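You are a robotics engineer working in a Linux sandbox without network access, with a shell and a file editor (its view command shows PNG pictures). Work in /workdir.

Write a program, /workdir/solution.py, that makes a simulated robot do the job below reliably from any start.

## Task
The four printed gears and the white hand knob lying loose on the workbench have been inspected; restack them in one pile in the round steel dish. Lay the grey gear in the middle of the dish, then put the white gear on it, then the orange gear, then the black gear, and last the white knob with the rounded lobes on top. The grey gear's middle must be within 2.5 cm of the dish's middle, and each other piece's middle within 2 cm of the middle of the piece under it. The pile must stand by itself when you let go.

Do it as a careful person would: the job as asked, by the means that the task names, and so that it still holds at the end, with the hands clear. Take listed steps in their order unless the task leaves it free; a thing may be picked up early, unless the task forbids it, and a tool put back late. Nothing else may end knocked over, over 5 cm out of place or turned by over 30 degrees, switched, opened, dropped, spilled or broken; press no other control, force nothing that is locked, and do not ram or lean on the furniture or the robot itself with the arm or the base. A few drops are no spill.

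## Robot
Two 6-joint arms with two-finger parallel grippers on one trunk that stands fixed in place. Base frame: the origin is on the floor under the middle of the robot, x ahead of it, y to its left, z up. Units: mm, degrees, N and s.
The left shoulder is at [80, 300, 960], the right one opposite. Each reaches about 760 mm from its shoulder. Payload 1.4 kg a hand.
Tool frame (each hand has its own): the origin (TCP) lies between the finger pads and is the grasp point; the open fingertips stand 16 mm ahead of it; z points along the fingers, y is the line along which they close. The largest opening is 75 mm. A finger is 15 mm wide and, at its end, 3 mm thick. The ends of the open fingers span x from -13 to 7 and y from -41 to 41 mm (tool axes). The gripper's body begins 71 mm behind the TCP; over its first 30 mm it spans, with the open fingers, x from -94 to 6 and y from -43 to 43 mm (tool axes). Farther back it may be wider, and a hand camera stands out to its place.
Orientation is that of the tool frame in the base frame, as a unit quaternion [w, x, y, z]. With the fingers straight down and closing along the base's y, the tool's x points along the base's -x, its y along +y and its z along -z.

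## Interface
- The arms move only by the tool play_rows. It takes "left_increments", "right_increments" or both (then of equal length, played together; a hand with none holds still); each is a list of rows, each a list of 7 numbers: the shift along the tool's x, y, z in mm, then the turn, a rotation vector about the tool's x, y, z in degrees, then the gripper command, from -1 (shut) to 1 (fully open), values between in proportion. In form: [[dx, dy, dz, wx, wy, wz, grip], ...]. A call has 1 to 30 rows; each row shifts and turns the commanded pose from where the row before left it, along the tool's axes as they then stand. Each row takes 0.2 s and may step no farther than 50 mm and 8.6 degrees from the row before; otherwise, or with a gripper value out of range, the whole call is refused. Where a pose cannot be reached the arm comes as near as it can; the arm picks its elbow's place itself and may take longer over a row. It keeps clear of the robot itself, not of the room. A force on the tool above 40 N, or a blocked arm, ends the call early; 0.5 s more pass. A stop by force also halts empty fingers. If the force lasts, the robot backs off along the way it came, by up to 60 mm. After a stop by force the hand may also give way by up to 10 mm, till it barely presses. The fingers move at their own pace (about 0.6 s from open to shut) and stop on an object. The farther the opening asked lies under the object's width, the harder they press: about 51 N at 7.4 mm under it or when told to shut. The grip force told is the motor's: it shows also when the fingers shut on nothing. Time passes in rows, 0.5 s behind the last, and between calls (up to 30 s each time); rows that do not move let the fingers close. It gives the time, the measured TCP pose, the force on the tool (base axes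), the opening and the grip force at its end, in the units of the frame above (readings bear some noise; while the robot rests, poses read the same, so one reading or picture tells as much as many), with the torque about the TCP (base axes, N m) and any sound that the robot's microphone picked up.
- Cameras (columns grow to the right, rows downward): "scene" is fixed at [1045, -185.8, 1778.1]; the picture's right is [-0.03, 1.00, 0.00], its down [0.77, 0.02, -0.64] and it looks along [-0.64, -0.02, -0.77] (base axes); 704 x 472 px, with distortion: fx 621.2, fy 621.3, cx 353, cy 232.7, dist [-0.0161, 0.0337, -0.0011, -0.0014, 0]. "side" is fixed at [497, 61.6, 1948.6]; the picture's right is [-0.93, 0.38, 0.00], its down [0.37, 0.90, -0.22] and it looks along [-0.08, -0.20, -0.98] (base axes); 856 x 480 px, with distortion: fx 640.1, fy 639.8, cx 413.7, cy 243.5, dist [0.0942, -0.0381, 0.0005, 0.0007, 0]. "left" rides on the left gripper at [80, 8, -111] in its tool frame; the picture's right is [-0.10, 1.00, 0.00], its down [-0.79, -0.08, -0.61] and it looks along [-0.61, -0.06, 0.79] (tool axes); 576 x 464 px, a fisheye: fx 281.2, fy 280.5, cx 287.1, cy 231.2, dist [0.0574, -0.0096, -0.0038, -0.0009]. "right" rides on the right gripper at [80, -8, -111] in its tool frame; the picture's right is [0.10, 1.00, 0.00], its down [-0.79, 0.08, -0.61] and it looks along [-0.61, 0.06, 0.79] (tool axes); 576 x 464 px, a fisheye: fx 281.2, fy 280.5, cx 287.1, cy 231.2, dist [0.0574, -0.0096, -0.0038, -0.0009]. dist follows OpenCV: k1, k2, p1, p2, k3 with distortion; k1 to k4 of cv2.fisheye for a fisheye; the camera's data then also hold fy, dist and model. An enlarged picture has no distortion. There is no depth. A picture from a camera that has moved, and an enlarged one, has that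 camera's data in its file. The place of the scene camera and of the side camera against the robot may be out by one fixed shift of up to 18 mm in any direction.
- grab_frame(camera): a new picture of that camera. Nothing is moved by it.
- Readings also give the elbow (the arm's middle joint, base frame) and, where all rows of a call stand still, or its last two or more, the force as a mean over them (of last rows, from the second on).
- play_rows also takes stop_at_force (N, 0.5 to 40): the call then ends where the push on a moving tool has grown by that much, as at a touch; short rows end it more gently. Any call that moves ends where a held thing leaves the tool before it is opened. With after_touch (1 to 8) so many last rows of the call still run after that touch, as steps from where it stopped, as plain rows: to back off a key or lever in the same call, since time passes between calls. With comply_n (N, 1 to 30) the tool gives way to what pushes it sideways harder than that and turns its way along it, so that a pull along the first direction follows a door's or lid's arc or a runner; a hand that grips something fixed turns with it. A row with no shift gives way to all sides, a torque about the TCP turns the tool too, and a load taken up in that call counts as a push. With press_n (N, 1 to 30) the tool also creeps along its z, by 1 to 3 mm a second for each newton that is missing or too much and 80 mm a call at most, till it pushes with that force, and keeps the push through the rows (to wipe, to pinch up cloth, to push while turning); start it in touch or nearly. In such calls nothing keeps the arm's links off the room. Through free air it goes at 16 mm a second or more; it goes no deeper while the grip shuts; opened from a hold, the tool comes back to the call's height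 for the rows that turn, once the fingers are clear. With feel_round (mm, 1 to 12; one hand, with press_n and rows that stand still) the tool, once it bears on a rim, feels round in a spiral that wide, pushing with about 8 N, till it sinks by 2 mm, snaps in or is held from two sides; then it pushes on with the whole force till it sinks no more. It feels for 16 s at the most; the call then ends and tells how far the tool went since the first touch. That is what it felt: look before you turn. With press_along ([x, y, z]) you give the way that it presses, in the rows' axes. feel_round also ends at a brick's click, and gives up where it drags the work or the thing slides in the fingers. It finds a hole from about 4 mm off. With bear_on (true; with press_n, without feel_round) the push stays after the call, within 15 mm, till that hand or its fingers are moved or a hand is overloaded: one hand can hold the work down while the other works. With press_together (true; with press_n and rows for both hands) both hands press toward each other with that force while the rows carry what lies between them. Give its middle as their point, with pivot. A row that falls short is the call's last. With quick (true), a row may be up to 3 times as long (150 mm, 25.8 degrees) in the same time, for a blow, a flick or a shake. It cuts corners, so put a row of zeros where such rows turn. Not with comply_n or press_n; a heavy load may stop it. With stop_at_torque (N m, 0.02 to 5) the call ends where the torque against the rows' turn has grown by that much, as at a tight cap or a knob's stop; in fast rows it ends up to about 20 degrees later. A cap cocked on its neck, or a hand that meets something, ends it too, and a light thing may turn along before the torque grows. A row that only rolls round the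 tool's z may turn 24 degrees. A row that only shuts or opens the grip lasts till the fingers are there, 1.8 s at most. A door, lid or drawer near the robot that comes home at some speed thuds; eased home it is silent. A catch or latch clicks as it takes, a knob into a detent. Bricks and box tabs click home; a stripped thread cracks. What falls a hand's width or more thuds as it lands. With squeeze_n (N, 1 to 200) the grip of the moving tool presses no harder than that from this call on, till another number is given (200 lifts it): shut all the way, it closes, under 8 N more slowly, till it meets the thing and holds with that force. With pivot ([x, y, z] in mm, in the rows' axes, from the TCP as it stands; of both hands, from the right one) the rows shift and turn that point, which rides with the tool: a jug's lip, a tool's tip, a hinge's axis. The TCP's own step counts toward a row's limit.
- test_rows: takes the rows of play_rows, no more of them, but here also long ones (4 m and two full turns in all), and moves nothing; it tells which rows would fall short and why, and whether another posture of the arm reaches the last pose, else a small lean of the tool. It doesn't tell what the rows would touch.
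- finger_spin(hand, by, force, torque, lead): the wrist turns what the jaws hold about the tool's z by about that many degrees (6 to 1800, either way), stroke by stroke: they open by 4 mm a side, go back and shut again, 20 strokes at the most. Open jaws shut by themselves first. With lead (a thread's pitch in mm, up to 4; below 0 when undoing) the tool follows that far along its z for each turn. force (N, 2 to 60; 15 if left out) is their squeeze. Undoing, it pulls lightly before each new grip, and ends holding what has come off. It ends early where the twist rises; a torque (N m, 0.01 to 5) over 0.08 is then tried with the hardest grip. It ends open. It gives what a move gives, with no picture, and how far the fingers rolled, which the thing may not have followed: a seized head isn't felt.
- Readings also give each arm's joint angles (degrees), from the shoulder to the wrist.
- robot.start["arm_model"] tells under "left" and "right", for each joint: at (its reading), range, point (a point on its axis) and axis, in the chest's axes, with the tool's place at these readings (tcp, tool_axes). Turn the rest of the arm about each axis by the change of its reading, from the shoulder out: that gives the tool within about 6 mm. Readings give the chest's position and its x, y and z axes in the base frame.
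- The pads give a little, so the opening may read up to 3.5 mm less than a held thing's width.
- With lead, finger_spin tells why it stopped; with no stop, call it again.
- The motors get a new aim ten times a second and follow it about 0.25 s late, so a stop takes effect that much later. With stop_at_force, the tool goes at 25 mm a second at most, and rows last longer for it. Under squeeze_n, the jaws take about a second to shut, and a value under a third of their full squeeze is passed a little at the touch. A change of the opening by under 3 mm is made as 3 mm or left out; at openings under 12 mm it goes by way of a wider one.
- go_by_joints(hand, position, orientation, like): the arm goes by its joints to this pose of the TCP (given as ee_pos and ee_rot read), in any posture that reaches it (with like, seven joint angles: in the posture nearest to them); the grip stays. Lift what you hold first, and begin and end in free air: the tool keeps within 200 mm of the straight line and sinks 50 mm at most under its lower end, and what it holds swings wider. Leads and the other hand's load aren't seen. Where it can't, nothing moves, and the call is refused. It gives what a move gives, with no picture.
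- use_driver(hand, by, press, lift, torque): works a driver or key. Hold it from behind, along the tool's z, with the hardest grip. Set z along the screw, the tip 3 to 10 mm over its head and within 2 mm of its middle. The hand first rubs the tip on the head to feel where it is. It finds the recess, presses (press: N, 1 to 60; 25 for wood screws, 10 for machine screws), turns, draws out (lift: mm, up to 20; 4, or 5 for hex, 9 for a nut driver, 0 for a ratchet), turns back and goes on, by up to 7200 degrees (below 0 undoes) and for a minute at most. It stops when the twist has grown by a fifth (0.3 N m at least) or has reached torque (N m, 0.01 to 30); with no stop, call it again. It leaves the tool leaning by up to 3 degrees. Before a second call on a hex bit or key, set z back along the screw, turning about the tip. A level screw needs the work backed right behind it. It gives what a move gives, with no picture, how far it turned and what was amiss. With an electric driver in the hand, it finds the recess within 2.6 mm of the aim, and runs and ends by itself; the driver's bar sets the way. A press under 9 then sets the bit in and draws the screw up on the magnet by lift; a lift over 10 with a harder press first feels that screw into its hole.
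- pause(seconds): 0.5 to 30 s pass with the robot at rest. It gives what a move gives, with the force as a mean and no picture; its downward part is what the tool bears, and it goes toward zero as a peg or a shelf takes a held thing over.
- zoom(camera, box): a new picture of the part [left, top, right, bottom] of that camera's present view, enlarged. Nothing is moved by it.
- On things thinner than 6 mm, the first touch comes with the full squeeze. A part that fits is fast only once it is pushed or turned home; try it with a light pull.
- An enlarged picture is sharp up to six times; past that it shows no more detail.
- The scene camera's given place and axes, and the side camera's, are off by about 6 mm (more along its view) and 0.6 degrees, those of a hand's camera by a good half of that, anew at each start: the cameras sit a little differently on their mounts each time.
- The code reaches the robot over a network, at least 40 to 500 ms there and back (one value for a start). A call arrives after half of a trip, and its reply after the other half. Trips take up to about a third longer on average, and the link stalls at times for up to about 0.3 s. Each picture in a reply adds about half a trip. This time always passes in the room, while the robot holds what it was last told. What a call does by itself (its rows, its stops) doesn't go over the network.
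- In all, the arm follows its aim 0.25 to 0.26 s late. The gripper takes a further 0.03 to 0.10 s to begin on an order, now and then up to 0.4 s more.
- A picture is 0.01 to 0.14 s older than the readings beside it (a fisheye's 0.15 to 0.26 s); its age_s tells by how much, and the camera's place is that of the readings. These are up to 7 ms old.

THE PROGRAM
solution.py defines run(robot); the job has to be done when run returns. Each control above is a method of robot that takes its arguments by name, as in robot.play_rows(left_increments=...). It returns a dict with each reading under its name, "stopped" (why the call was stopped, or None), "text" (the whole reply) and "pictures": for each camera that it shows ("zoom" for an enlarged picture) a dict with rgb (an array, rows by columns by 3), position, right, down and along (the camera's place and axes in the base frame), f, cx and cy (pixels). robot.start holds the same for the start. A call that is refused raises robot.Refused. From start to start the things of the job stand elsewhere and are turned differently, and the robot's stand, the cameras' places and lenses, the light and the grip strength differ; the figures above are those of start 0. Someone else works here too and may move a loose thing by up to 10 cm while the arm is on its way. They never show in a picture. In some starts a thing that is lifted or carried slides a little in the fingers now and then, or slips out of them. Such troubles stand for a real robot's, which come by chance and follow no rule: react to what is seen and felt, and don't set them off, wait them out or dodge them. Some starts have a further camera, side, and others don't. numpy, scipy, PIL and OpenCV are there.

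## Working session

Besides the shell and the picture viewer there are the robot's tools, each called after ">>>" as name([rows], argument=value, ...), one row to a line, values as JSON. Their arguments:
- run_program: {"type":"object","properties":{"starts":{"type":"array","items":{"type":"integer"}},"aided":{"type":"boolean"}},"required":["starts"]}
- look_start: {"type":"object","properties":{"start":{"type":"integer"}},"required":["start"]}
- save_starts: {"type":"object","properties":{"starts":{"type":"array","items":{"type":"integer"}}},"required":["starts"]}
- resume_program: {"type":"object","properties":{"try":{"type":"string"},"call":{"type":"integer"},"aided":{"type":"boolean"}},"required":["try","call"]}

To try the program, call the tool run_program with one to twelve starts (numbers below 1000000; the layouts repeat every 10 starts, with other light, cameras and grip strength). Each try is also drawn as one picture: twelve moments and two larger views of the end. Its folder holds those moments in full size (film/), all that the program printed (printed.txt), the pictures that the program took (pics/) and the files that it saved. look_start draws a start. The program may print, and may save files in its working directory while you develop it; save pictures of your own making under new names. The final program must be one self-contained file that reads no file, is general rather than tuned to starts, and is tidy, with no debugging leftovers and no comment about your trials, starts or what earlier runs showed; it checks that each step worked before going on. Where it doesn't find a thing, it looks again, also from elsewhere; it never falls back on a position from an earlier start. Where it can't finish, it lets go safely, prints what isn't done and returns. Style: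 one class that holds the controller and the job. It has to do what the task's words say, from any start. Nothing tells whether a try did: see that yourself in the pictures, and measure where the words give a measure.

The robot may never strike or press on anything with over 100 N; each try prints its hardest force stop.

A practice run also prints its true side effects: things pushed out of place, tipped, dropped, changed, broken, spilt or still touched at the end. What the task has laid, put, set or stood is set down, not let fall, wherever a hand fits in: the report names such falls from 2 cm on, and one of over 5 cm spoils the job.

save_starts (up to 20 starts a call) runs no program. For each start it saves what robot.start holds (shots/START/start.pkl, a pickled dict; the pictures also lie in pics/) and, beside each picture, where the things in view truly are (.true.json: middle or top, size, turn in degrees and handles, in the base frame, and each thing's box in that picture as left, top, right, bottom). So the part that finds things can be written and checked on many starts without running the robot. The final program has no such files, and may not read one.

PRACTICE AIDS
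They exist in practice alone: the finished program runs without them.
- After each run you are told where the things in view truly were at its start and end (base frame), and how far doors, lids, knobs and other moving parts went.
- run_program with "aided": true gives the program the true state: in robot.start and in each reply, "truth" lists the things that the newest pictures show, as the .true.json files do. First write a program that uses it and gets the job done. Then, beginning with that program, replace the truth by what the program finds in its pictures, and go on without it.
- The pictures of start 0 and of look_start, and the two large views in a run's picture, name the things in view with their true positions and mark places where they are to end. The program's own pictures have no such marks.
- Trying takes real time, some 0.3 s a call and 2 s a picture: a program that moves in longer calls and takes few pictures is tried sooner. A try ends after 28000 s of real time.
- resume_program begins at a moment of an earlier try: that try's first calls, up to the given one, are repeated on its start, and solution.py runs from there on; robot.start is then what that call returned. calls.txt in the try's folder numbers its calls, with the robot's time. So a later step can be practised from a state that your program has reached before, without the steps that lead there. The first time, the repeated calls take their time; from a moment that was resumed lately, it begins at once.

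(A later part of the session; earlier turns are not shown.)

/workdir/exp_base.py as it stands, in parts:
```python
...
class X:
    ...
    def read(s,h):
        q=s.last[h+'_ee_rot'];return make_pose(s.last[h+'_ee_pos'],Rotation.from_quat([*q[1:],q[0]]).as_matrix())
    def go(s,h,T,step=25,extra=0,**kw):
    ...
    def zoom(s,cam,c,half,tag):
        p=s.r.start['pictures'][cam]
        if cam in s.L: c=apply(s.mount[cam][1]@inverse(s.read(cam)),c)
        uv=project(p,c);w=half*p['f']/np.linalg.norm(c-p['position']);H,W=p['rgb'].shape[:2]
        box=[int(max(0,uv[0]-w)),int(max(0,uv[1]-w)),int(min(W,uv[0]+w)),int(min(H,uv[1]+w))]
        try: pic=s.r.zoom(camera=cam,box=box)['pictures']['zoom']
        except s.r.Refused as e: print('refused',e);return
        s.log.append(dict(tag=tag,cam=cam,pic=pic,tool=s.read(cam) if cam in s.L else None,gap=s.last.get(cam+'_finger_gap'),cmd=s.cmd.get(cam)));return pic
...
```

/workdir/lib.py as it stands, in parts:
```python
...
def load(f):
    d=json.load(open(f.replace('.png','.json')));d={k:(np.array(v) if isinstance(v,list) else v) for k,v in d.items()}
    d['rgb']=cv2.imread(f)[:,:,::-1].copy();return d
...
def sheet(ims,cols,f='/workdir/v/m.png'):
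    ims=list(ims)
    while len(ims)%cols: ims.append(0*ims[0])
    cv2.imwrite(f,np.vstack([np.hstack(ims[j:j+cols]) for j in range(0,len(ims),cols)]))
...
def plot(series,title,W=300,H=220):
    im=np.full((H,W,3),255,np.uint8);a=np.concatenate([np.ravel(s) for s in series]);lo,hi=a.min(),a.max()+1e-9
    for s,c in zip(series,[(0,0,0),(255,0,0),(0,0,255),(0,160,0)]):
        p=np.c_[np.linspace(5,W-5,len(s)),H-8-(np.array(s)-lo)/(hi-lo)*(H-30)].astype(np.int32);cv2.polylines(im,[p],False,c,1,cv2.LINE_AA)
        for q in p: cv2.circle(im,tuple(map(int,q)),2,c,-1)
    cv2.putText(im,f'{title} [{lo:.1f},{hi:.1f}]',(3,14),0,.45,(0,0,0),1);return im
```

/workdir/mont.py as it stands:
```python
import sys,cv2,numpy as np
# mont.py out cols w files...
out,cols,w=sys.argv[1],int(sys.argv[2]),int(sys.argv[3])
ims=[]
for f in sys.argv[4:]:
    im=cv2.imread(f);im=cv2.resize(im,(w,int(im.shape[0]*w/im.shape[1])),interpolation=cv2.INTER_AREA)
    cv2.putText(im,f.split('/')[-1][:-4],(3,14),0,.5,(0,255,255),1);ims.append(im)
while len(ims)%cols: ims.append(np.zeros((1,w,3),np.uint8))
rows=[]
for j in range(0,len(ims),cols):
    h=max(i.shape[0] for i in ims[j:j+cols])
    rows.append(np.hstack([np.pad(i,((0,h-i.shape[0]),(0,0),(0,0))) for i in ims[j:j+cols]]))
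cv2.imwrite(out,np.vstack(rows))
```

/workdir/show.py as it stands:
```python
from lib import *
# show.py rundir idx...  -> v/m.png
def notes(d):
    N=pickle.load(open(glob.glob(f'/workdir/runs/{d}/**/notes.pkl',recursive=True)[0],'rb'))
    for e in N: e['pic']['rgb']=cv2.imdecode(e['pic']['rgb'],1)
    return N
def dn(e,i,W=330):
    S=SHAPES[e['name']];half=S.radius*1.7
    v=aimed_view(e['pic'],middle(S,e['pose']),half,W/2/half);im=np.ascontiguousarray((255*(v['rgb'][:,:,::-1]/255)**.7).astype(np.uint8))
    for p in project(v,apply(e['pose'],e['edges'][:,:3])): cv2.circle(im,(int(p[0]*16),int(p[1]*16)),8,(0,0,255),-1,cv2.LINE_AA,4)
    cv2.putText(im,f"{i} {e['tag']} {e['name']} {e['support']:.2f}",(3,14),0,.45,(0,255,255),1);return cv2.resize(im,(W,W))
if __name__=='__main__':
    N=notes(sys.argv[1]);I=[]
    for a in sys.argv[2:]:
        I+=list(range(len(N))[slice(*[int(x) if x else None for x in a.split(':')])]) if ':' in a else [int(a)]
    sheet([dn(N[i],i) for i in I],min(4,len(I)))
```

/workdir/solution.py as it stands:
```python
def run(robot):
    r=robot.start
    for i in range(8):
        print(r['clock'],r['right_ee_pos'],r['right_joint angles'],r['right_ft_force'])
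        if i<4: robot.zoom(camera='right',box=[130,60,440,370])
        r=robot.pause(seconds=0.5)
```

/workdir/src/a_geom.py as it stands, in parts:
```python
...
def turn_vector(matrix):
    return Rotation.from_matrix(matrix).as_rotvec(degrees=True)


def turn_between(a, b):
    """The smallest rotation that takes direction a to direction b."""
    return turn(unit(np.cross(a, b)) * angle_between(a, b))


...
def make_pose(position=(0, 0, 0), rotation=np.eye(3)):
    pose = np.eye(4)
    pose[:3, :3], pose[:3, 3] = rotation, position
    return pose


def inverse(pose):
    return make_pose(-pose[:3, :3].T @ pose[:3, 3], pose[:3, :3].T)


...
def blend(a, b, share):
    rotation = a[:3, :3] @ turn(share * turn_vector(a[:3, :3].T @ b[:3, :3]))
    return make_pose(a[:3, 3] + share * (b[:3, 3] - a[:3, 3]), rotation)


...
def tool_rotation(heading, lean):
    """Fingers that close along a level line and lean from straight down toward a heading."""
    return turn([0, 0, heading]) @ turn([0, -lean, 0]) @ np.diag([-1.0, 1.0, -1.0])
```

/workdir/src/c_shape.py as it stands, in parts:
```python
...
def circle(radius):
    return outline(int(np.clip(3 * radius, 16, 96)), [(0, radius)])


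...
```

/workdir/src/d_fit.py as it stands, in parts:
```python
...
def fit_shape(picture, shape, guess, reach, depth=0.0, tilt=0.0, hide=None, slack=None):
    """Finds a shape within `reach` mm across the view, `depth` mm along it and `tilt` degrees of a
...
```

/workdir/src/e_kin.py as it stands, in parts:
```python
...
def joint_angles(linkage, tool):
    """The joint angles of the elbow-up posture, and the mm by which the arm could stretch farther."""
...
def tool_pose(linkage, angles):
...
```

```bash
cd /workdir && ls runs/009_start12/pics runs/009_start12/film | tr '\n' ' '; python3 mont.py v/m.png 3 520 runs/008_start12/pics/120_zoom.png runs/008_start12/pics/122_zoom.png $(ls runs/009_start12/pics/*zoom.png | tail -1) runs/008_start12/pics/119_scene.png runs/008_start12/pics/123_scene.png $(ls runs/008_start1/pics/*scene.png | tail -1)
```

```text
runs/009_start12/film: 00_0s.png 01_12s.png 02_22s.png 03_38s.png 04_50s.png 05_60s.png 06_71s.png 07_85s.png 08_95s.png 09_114s.png 10_132s.png 11_146s.png  runs/009_start12/pics: 126_zoom.json 126_zoom.png 128_zoom.json 128_zoom.png 130_zoom.json 130_zoom.png 133_zoom.json 133_zoom.png 
```

View /workdir/v/m.png

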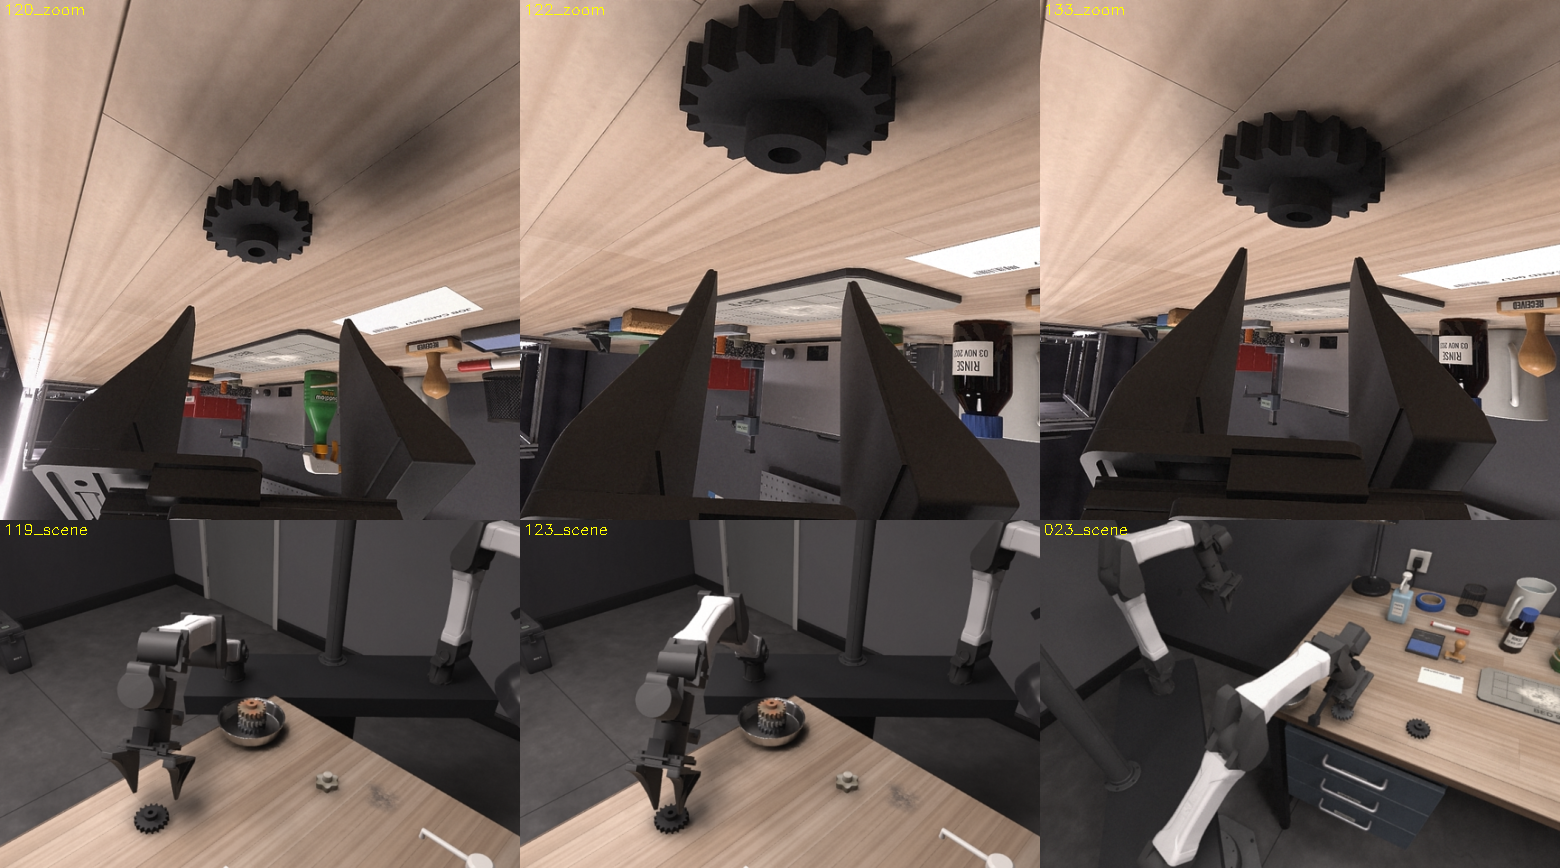

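```bash
cd /workdir && cat > t15.py <<'E'
from show import *
for f in ['runs/008_start12/pics/120_zoom.png','runs/008_start12/pics/122_zoom.png']+sorted(glob.glob('runs/009_start12/pics/*zoom.png')):
    p=load(f);P,s=fit_shape(p,GEAR,make_pose([651,-403,920]),45,30,4);print(f[-12:],p['position'],P[:3,3],turn_vector(turn_between(UP,P[:3,2])),round(s,2),p['age_s'])
A=[]
for d in sorted(glob.glob('runs/008_*')):
    N=np.array(pickle.load(open(d+'/nudges.pkl','rb')))
    if len(N)<5: continue
    dc=N[:,3]-N[:,0];dr=N[:,4]-N[:,1];lag=N[:,3]-N[:,4]
    print(d[-7:],'lag+',np.array([np.mean(lag[dc[:,j]>.3,j]) for j in (0,2,3,4)]),'lag-',np.array([np.mean(lag[dc[:,j]<-.3,j]) for j in (0,2,3,4)]),'sd lag',lag.std(0)[[0,2,3,4]],'sd inc',(dr-dc*[1,0,1,1,1,1]).std(0)[:5])
E
python3 t15.py 2>/dev/null
```

```text
120_zoom.png [ 509.9 -382.4 1043.7] [ 665.01 -412.54  940.47] [-1.92 -3.26  0.  ] 0.72 0.228
122_zoom.png [ 520.1 -390.3 1001.3] [ 645.78 -410.3   914.07] [-1.5   0.43  0.  ] 0.66 0.21
126_zoom.png [ 520.1 -390.3 1001.1] [ 645.72 -410.34  913.84] [-1.52  0.47  0.  ] 0.68 0.2
128_zoom.png [ 519.2 -390.1 1000. ] [ 655.18 -411.09  932.01] [-1.9  -2.24  0.  ] 0.61 0.209
130_zoom.png [ 519.2 -390.1 1000. ] [ 655.25 -411.03  931.99] [-1.88 -2.22  0.  ] 0.61 0.232
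133_zoom.png [ 519.1 -390.2 1000. ] [ 655.19 -411.06  931.99] [-1.88 -2.22  0.  ] 0.62 0.222
_start0 lag+ [0.04 0.06 0.39 0.21] lag- [-0.21 -0.86 -0.31 -0.39] sd lag [0.14 0.95 0.57 0.21] sd inc [0.11 0.13 0.64 0.51 0.18]
start10 lag+ [0.18 0.13 0.22 0.35] lag- [-0.15 -0.5  -0.27 -0.34] sd lag [0.16 0.53 0.43 0.22] sd inc [0.08 0.11 0.58 0.46 0.14]
start11 lag+ [ nan 0.47 0.1   nan] lag- [  nan -0.   -0.39 -0.24] sd lag [0.09 0.44 0.44 0.11] sd inc [0.07 0.13 0.66 0.48 0.09]
start12 lag+ [0.06 0.22 0.02 0.11] lag- [-0.19 -0.43 -0.36 -0.06] sd lag [0.16 0.53 0.35 0.16] sd inc [0.11 0.1  0.59 0.47 0.13]
start13 lag+ [ nan 0.05 0.14  nan] lag- [-0.23 -0.42 -0.18   nan] sd lag [0.19 0.47 0.37 0.22] sd inc [0.07 0.11 0.53 0.38 0.07]
_start3 lag+ [ 0.08  0.15 -0.06  0.23] lag- [-0.08  0.05 -0.26 -0.32] sd lag [0.12 0.56 0.5  0.24] sd inc [0.09 0.16 0.64 0.57 0.18]
_start5 lag+ [0.23 0.02 0.22 0.39] lag- [-0.13 -0.6  -0.38 -0.23] sd lag [0.17 0.53 0.46 0.2 ] sd inc [0.13 0.13 0.56 0.54 0.14]
_start7 lag+ [0.19 0.24 0.04 0.39] lag- [-0.18 -0.3  -0.43 -0.22] sd lag [0.16 0.52 0.46 0.21] sd inc [0.12 0.13 0.63 0.55 0.17]
_start8 lag+ [ 0.08 -0.15  0.26  0.48] lag- [-0.15 -0.78 -0.26 -0.36] sd lag [0.17 0.79 0.54 0.25] sd inc [0.1  0.18 0.95 0.65 0.19]
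```

```bash
cd /workdir; cat >> lib.py <<'E'
def scat(x,y,title,R=2.5,W=330,c=None):
    im=np.full((W,W,3),255,np.uint8);f=lambda a,b:(int(W/2+a/R*W/2),int(W/2-b/R*W/2))
    for k in range(-int(R),int(R)+1): g=(120,)*3 if k==0 else (225,)*3;cv2.line(im,f(k,-R),f(k,R),g);cv2.line(im,f(-R,k),f(R,k),g)
    cv2.line(im,f(-R,-R),f(R,R),(200,200,200))
    for i,(a,b) in enumerate(zip(x,y)): cv2.circle(im,f(a,b),2,[(255,0,0),(0,0,255),(0,150,0),(0,0,0)][0 if c is None else int(c[i])%4],-1)
    cv2.putText(im,title,(3,14),0,.45,(0,0,0),1);return im
E
cat > t15.py <<'E'
from show import *
N=np.vstack([n for n in [np.array(pickle.load(open(d+'/nudges.pkl','rb'))) for d in sorted(glob.glob('runs/008_*'))] if len(n)])
drive=N[:,3]-N[:,1];dr=N[:,4]-N[:,1];dc=N[:,3]-N[:,0];c=np.linalg.norm(N[:,5,:3],axis=1)>4
sheet([scat(drive[:,j],dr[:,j],f'J{j+1} moved vs drive',R,c=c) for j,R in ((0,1),(2,3),(3,3),(4,1.5))]+[scat(dc[:,j],dr[:,j],f'J{j+1} moved vs dcmd',R,c=c) for j,R in ((0,1),(2,3),(3,3),(4,1.5))],4)
E
python3 t15.py
```

```text
(no output)
```

View /workdir/v/m.png

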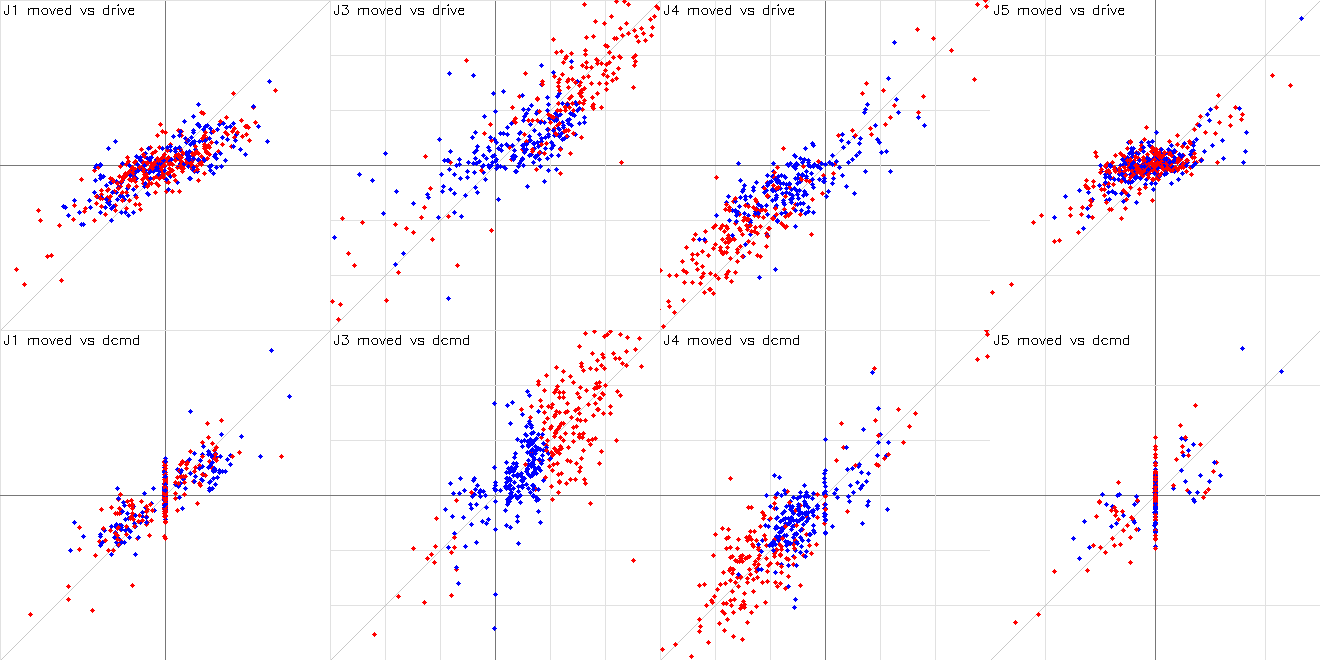

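```bash
cd /workdir && cat > exp4.py <<'E'
def run(robot):
    s=X(robot);h='left';L=s.L[h];rec=[]
    T=s.cmd[h].copy();T[2,3]=1015;s.go(h,T)
    T=make_pose([600,130,1060],tool_rotation(-17.5,55));s.go(h,T)
    for k,(d,n,kw) in enumerate([([0,0,.5,0,0,0],1,{}),([0,0,.5,0,0,0],4,{}),([0,0,.5,0,0,0],12,{}),([0,0,.1,0,0,0],1,{}),([0,0,0,0,0,2],1,{}),([0,0,0,.5,0,0],1,{}),([0,0,.5,-.6,0,0],1,{}),([0,0,.5,-.6,0,0],6,{}),([0,.4,0,0,0,0],1,{}),([0,.4,0,0,0,0],6,{}),([0,0,.5,-.6,0,0],1,dict(stop_at_force=30)),([0,0,.5,-.6,0,0],1,dict(quick=True))]):
        q=joint_angles(L,s.cmd[h])[0]
        for sg in [1]*7+[-1]*7:
            q=q+sg*np.array(d);P=tool_pose(L,q);A=s.cmd[h];rows=[]
            for i in range(n):
                Q=blend(s.cmd[h],P,(i+1)/n);D=inverse(A)@Q;rows.append([float(x) for x in [*D[:3,3],*turn_vector(D[:3,:3]),1]]);A=Q
            s.last=robot.play_rows(left_increments=rows,**kw);s.cmd[h]=P
            a=np.delete(s.last[h+'_joint angles'],2);s.last=robot.pause(seconds=.5)
            rec.append((k,q,a,np.delete(s.last[h+'_joint angles'],2),int(np.argmax(d)),str((d,n,kw)).replace(' ','')))
    pickle.dump(rec,open('rec.pkl','wb'))
E
cat src/[a-e]_*.py exp_base.py exp4.py > solution.py
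```

```text
(no output)
```

>>> run_program(starts=[8], aided=true)

```text
start 8: the program ran to its end; ended at 537 s after 338 calls; force stops 0; side effects: none; picture: runs/010_start8/film.png
truly, at the start (base frame, mm): printed gear middle [553.0, -346.0, 931.0], turned 123.0 degrees; scrap dish middle [461.0, -165.0, 941.0], turned -56.0 degrees; printed gear middle [665.0, -231.0, 931.0], turned 93.0 degrees; printed gear middle [542.0, 2.0, 931.0], turned 49.0 degrees; printed gear middle [645.0, -383.0, 931.0], turned 76.0 degrees; printed knob middle [634.0, -6.0, 934.0], turned 129.0 degrees; top bench drawer middle [666.0, -296.0, 743.0], slid to 0.0 (shut 0.0, open 380.0)
truly, at the end (base frame, mm): printed gear middle [553.0, -346.0, 931.0], turned 123.0 degrees; scrap dish middle [461.0, -165.0, 941.0], turned -56.0 degrees; printed gear middle [665.0, -231.0, 931.0], turned 93.0 degrees; printed gear middle [542.0, 2.0, 931.0], turned 49.0 degrees; printed gear middle [645.0, -383.0, 931.0], turned 76.0 degrees; printed knob middle [634.0, -6.0, 934.0], turned 129.0 degrees; cleaner pump middle [918.0, 55.0, 1090.0], slid to -0.0 (shut 0.0, open 13.0); bottle of parts cleaner middle [926.0, 64.0, 988.0], turned -45.0 degrees; bench lamp middle [891.0, 241.0, 1148.0], turned -35.0 degrees; top bench drawer middle [666.0, -296.0, 743.0], slid to 0.0 (shut 0.0, open 380.0); ink pad middle [940.0, -106.0, 928.0], turned -45.0 degrees
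truly, parts that move: top bench drawer slides from 0 (shut) to 380 (open) mm: 0 at the start, 0 to 0 on the way, 0 at the end; cleaner pump slides from 0 (shut) to 13 (open) mm: -0 at the start, -0 to -0 on the way, -0 at the end
```

```bash
cd /workdir && cat > t11.py <<'E'
from lib import *
o=[]
R=pickle.load(open(sorted(glob.glob('runs/*/rec.pkl'))[-1],'rb'))
for k in sorted({x[0] for x in R}):
    r=[x for x in R if x[0]==k];j=r[0][4] if r[0][4]<3 else 2
    o.append(plot([[x[i][j] for x in r] for i in(1,2,3)],r[0][5][:28],W=380,H=220))
sheet(o,4)
E
python3 t11.py
```

```text
(no output)
```

View /workdir/v/m.png

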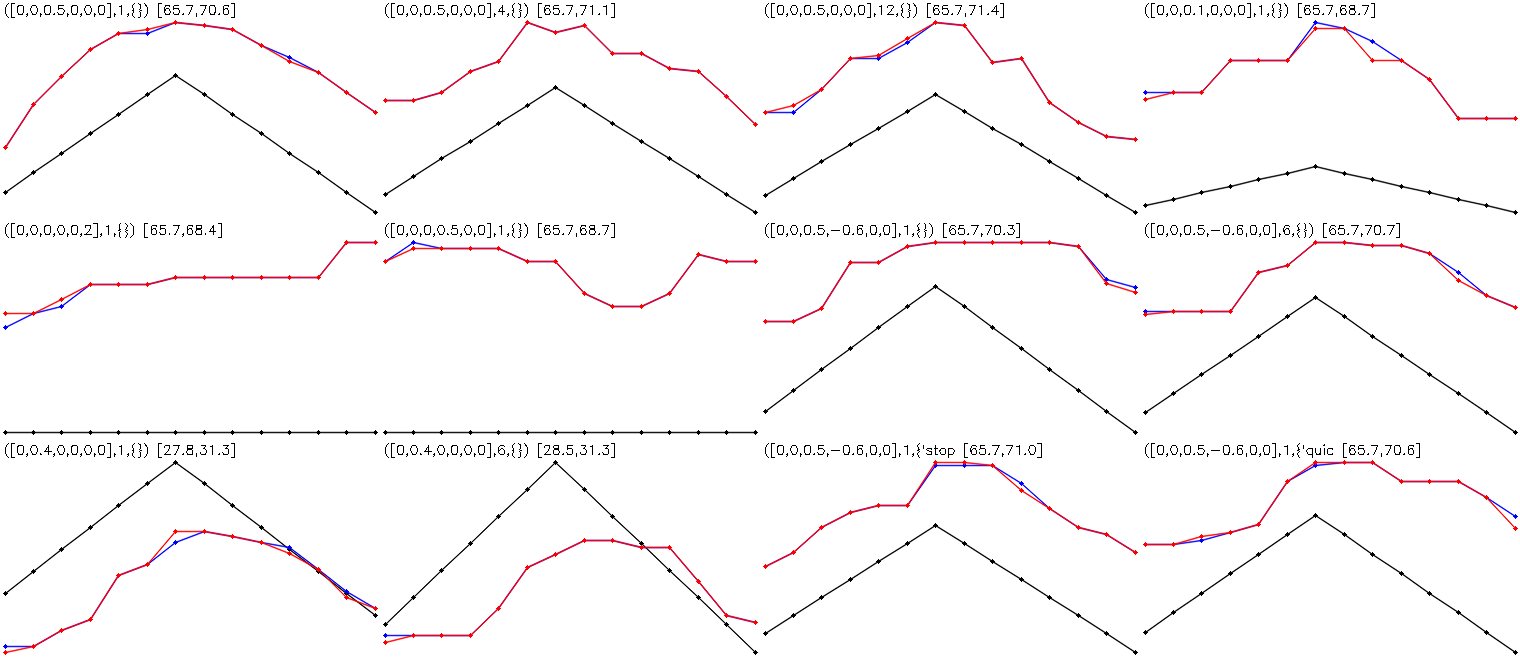

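```bash
cd /workdir && cat > t15.py <<'E'
from show import *
N=np.vstack([n for n in [np.array(pickle.load(open(d+'/nudges.pkl','rb'))) for d in sorted(glob.glob('runs/008_*'))] if len(n)])
dr=N[:,4]-N[:,1];dc=(N[:,3]-N[:,0])*[1,0,1,1,1,1];res=dr-dc
print(np.corrcoef(res.T))
for lo,hi in((20,45),(45,60),(60,80),(80,100),(100,140)):
    m=(N[:,1,2]>lo)&(N[:,1,2]<=hi);print(lo,hi,m.sum(),res[m].std(0),(N[m,6]-N[m,5]).std(0)[:3])
R=pickle.load(open('runs/010_start8/rec.pkl','rb'))
for k in(4,5): print(np.array([x[3]-x[1] for x in R if x[0]==k]).T.round(1))
E
python3 t15.py
```

```text
[[ 1.    0.01 -0.08  0.03  0.52  0.11]
 [ 0.01  1.   -0.4   0.39  0.02  0.  ]
 [-0.08 -0.4   1.   -0.89 -0.02 -0.02]
 [ 0.03  0.39 -0.89  1.   -0.03  0.03]
 [ 0.52  0.02 -0.02 -0.03  1.    0.18]
 [ 0.11  0.   -0.02  0.03  0.18  1.  ]]
20 45 52 [0.11 0.27 1.2  0.87 0.22 0.08] [1.03 0.85 4.78]
45 60 247 [0.09 0.13 0.64 0.53 0.14 0.08] [1.06 0.76 3.04]
60 80 45 [0.09 0.1  0.56 0.43 0.14 0.11] [1.18 0.7  2.57]
80 100 83 [0.12 0.08 0.49 0.4  0.13 0.1 ] [1.16 0.86 2.26]
100 140 65 [0.14 0.06 0.44 0.41 0.2  0.1 ] [0.87 0.66 1.98]
[[ 0.   0.   0.1  0.   0.1  0.1  0.1  0.1  0.1  0.1  0.1  0.1  0.1  0.1]
 [-0.6 -0.6 -0.6 -0.6 -0.6 -0.6 -0.6 -0.6 -0.6 -0.6 -0.6 -0.6 -0.7 -0.7]
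 [ 1.7  1.7  1.9  2.1  2.1  2.1  2.2  2.2  2.2  2.2  2.2  2.2  2.7  2.7]
 [-1.2 -1.2 -1.3 -1.6 -1.6 -1.6 -1.6 -1.6 -1.6 -1.6 -1.6 -1.6 -2.2 -2. ]
 [ 0.1  0.1  0.2  0.2  0.2  0.2  0.2  0.2  0.2  0.2  0.2  0.2  0.2  0.1]
 [-0.3 -0.6 -0.3 -0.3 -0.4 -0.6 -0.1  0.3  0.1  0.4  0.1  0.4  0.3  0.2]]
[[ 0.1  0.1  0.1  0.1  0.   0.   0.   0.1  0.1  0.1  0.   0.   0.   0.1]
 [-0.7 -0.7 -0.7 -0.7 -0.7 -0.7 -0.7 -0.7 -0.7 -0.7 -0.7 -0.7 -0.7 -0.7]
 [ 2.7  2.9  2.9  2.9  2.9  2.7  2.7  2.2  2.   2.   2.2  2.8  2.7  2.7]
 [-1.9 -1.9 -2.3 -2.4 -2.5 -1.9 -2.4 -1.5 -1.7 -1.2 -1.6 -2.1 -1.6 -1.4]
 [ 0.2  0.2  0.2  0.2  0.2  0.2  0.2  0.2  0.2  0.2  0.2  0.2  0.2  0.2]
 [ 0.2  0.2  0.2  0.1  0.1  0.1  0.1  0.1  0.1  0.1  0.1  0.1  0.1  0. ]]
```

```bash
cd /workdir; cat > solution.py <<'E'
def run(robot):
    r=robot.start
    def look(r):
        print(r['clock'],r['left_ee_pos'],r['left_joint angles'],r['left_finger_gap'],r['stopped'])
        t=robot.zoom(camera='left',box=[130,60,440,370]).get('truth',[]);print([(x['centre'],x['tilt']) for x in t if 'knob' in x['name']])
    look(r)
    look(robot.play_rows(left_increments=[[0,0,0,0,0,0,44/75-1]]))
    look(robot.pause(seconds=1))
    look(robot.play_rows(left_increments=[[-3.3,0,-2.3,0,0,0,72/75-1]]*2))
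E
```

```text
(no output)
```

>>> resume_program(try="008_start8", call=171, aided=true)

```text
start 8: the program ran to its end; ended at 302 s after 7 calls; force stops 0; side effects: part on the floor; part was dropped, not set down; picture: runs/011_start8/film.png
truly, at the start (base frame, mm): printed gear middle [553.0, -346.0, 931.0], turned 123.0 degrees; scrap dish middle [461.0, -165.0, 941.0], turned -56.0 degrees; printed gear middle [665.0, -231.0, 931.0], turned 93.0 degrees; printed gear middle [542.0, 2.0, 931.0], turned 49.0 degrees; printed gear middle [645.0, -383.0, 931.0], turned 76.0 degrees; printed knob middle [634.0, -6.0, 934.0], turned 129.0 degrees; top bench drawer middle [666.0, -296.0, 743.0], slid to 0.0 (shut 0.0, open 380.0)
truly, at the end (base frame, mm): printed gear middle [461.0, -165.0, 945.0], turned 149.0 degrees; scrap dish middle [461.0, -165.0, 941.0], turned -56.0 degrees; printed gear middle [462.0, -164.0, 967.0], turned 94.0 degrees; printed gear middle [463.0, -164.0, 989.0], turned 48.0 degrees; printed gear middle [461.0, -163.0, 1011.0], turned 104.0 degrees; printed knob middle [265.0, 20.0, 14.0], turned -13.0 degrees; top bench drawer middle [666.0, -296.0, 743.0], slid to 0.0 (shut 0.0, open 380.0)
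truly, parts that move: top bench drawer slides from 0 (shut) to 380 (open) mm: 0 at the start, 0 to 0 on the way, 0 at the end; middle bench drawer slides from 0 (shut) to 380 (open) mm: 0 at the start, 0 to 0 on the way, 0 at the end; cleaner pump slides from 0 (shut) to 13 (open) mm: -0 at the start, -0 to -0 on the way, -0 at the end
293.3 [450.9, -152.3, 1068.0] [47.7, 48.1, 0.0, 28.0, 53.2, 85.2, 1.3] 18.0 None
[([457.0, -159.0, 1045.0], 3)]
295.6 [450.2, -153.1, 1064.8] [47.9, 48.1, 0.0, 28.5, 53.0, 85.5, 1.3] 21.8 None
[([365.0, 119.0, 64.0], 112)]
298.4 [450.1, -153.2, 1064.6] [47.9, 48.1, 0.0, 28.5, 53.0, 85.5, 1.3] 21.8 None
[([265.0, 20.0, 14.0], 0)]
300.5 [449.7, -153.4, 1076.0] [47.8, 50.7, 0.0, 21.2, 56.9, 85.0, 1.3] 36.0 None
[([265.0, 20.0, 14.0], 0)]
```

```bash
cd /workdir && python3 mont.py v/m.png 4 350 runs/011_start8/pics/*zoom.png
```

```text
(no output)
```

View /workdir/v/m.png

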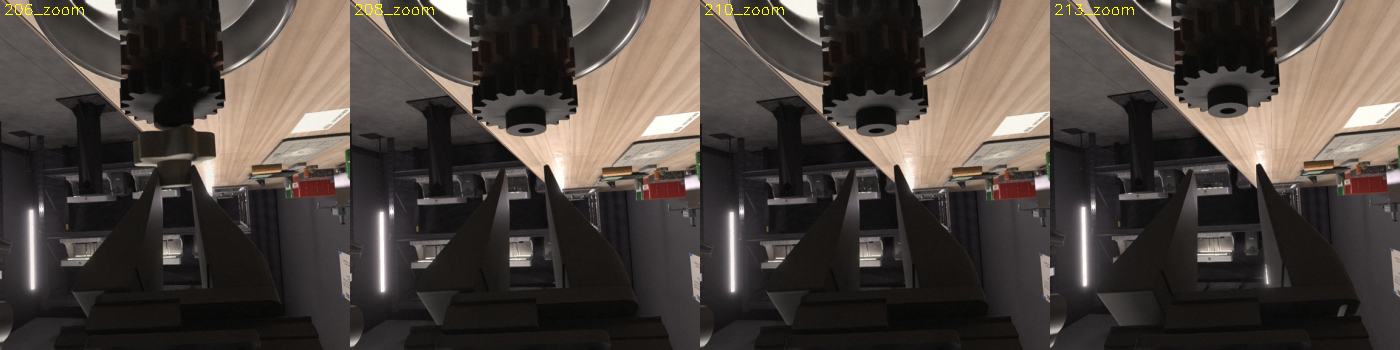

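```bash
cd /workdir; cat > t16.py <<'E'
import re,glob,sys,numpy as np
V=lambda s:np.array(s.split(),float)
for d in sorted(glob.glob(f'runs/{sys.argv[1]}_*')):
    T=open(d+'/log.txt').read();out=d[9:]
    for n in('grey','white','orange','black','knob'):
        H=[V(x) for x in re.findall(r'load '+n+r'.*inhand \[(.*?)\]',T)]
        if H: out+=f' | {H[0][[0,2]]} {np.linalg.norm(H[-1]-H[0]):.1f}'
    print(out,'under',[round(float(np.linalg.norm(V(x)[:2])),1) for x in re.findall(r'under .* d \[(.*?)\]',T)])
E
python3 t16.py 008; grep -B14 -A5 "down grey" runs/008_start13/log.txt | cut -c1-140 | tail -12;  grep -B3 -A5 "down knob" runs/008_start7/log.txt | cut -c1-140
```

```text
start0 | [ 0.8 13.4] 0.2 | [ 2.9 12.9] 0.2 | [ 4.1 12. ] 0.9 | [ 3.7 12.5] 0.3 | [ 2.9 18.2] 2.8 under [0.3, 0.8, 2.2, 0.8, 2.3]
start1 under []
start10 | [ 1.1 13.6] 0.1 | [ 2.3 13.1] 0.1 | [ 3.6 12.3] 0.5 | [ 4.2 13.9] 0.3 | [ 3.2 19.5] 4.1 under [0.3, 0.8, 0.7, 1.1, 2.5]
start11 | [ 2.  14.1] 0.2 under [0.5]
start12 | [ 0.7 13.1] 0.2 | [ 1.9 13.2] 0.2 | [-1.2 15.3] 0.1 under [0.5, 2.6, 1.8]
start13 | [ 0.5 13.3] 0.1 under [4.6]
start3 | [ 0.  14.9] 0.1 | [ 3.8 12.2] 0.1 | [ 1.8 15.4] 0.2 | [ 4.6 11. ] 0.6 | [ 3.1 17.5] 0.8 under [0.9, 0.9, 0.5, 0.6, 3.6]
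start5 | [ 0.9 13.8] 0.2 | [ 2.  13.5] 2.4 under [5.4, 0.3]
start6 under []
start7 | [ 1.5 13.8] 0.2 | [ 3.  13.4] 0.4 | [ 3.7 11.7] 0.2 | [ 3.4 12.4] 0.3 | [ 4.8 13.9] 0.9 under [0.5, 0.6, 1.3, 2.6, 2.2]
start8 | [ 0.9 13. ] 0.2 | [ 2.7 12.9] 0.2 | [ 2.9 12.5] 0.2 | [ 2.7 13.4] 0.1 | [ 4.3 17. ] 2.5 under [1.0, 1.2, 0.9, 0.9]
start9 under []
55 73 load grey gear [487.4 310.8 945.1] 0.7 inhand [ 0.6 -0.  13.3] tilt [-0.1  0.6] gap 22.5 #19
56 75    nudge [-0.1 -0.  -6.9  0.   0.   0. ] got [-0.3  0.1 -8.5 -0.   0.1  0. ] F [2.2, -1.2, 2.1]
57 76    nudge [ 0.2 -0.1 -3.   0.   0.   0. ] got [ 0.4  0.  -3.1  0.  -0.1 -0. ] F [-2.8, 0.1, -0.1]
58 77    nudge [-0.2 -0.1 -1.2  0.   0.   0. ] got [ 0.4  0.   0.1  0.  -0.   0. ] F [3.1, -0.2, 2.5]
59 78    nudge [-0.6 -0.1 -1.3  0.   0.   0. ] got [ 0.1  0.  -0.1  0.  -0.1 -0. ] F [4.8, -1.1, 3.4]
60 79    nudge [-0.7 -0.1 -1.2  0.   0.   0. ] got [-0.1  0.2 -0.4 -0.1 -0.2  0.1] F [-0.5, -1.2, 1.5]
60 79 down grey gear [ 0.8  0.2 -0.9] 3.25  
62 83    nudge [ 0.  0. 24.  0.  0.  0.] got [-3.8  0.1 18.7  0.1  0.6  0.1] F [-5.4, -0.5, -3.7]
63 83 locate grey gear [487.8 315.2 932.8] 0.68 d [ 0.5  4.4 -1.2] tilt [-0.1 -0.9] #20
63 83 under dish [487.3 306.2 921. ] 0.44 d [-0.  -4.6  1. ] tilt [0.4 0.3] #21
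63 83 plan white gear [697.7 308.7 946.9] 0.15 lean 50 head -23 
64 88   move left [ 697.7  308.7 1001.9] err [-4.5 -1.1  0.4 -0.   0.   0.4]
199 239    nudge [-0.2  0.4 -5.   0.   0.   0. ] got [ 1.4  1.2 -1.4  0.2 -0.6  0. ] F [2.8, -0.3, 1.6]
200 240    nudge [-1.6 -0.8 -4.2  0.   0.   0. ] got [-1.4 -0.5 -4.  -0.2  0.5  0. ] F [4.1, 1.4, 1.4]
201 241    nudge [-0.2 -0.3 -3.   0.   0.   0. ] got [ 0.  -0.8 -2.8 -0.1  0.2 -0.2] F [0.7, 0.2, 1.2]
201 241 down knob [ 0.1 -0.6  0.8] 3.94  
203 244    nudge [ 0.  0. 28.  0.  0.  0.] got [-0.2  0.2 27.1  0.3 -0.6 -0. ] F [0.1, -1.8, -0.4]
204 244 locate knob [ 439.4 -154.7 1021.9] 0.49 d [ 0.6  1.1 -0.1] tilt [ 0.8 -0.8] #81
204 244 under black gear [ 437.9 -157.8  999.9] 0.48 d [-0.9 -2.  -0.1] tilt [-0.2  0.3] #82
205 250   move right [ 281.2 -454.9 1029.9] err [-0.6  2.3 -0.3  0.1 -0.2  0.2]
206 250 pile knob [ 446.6 -158.3 1028.4] 0.72 d [ 6.9 -4.6  6.4] tilt [0.9 0.8] #83
```

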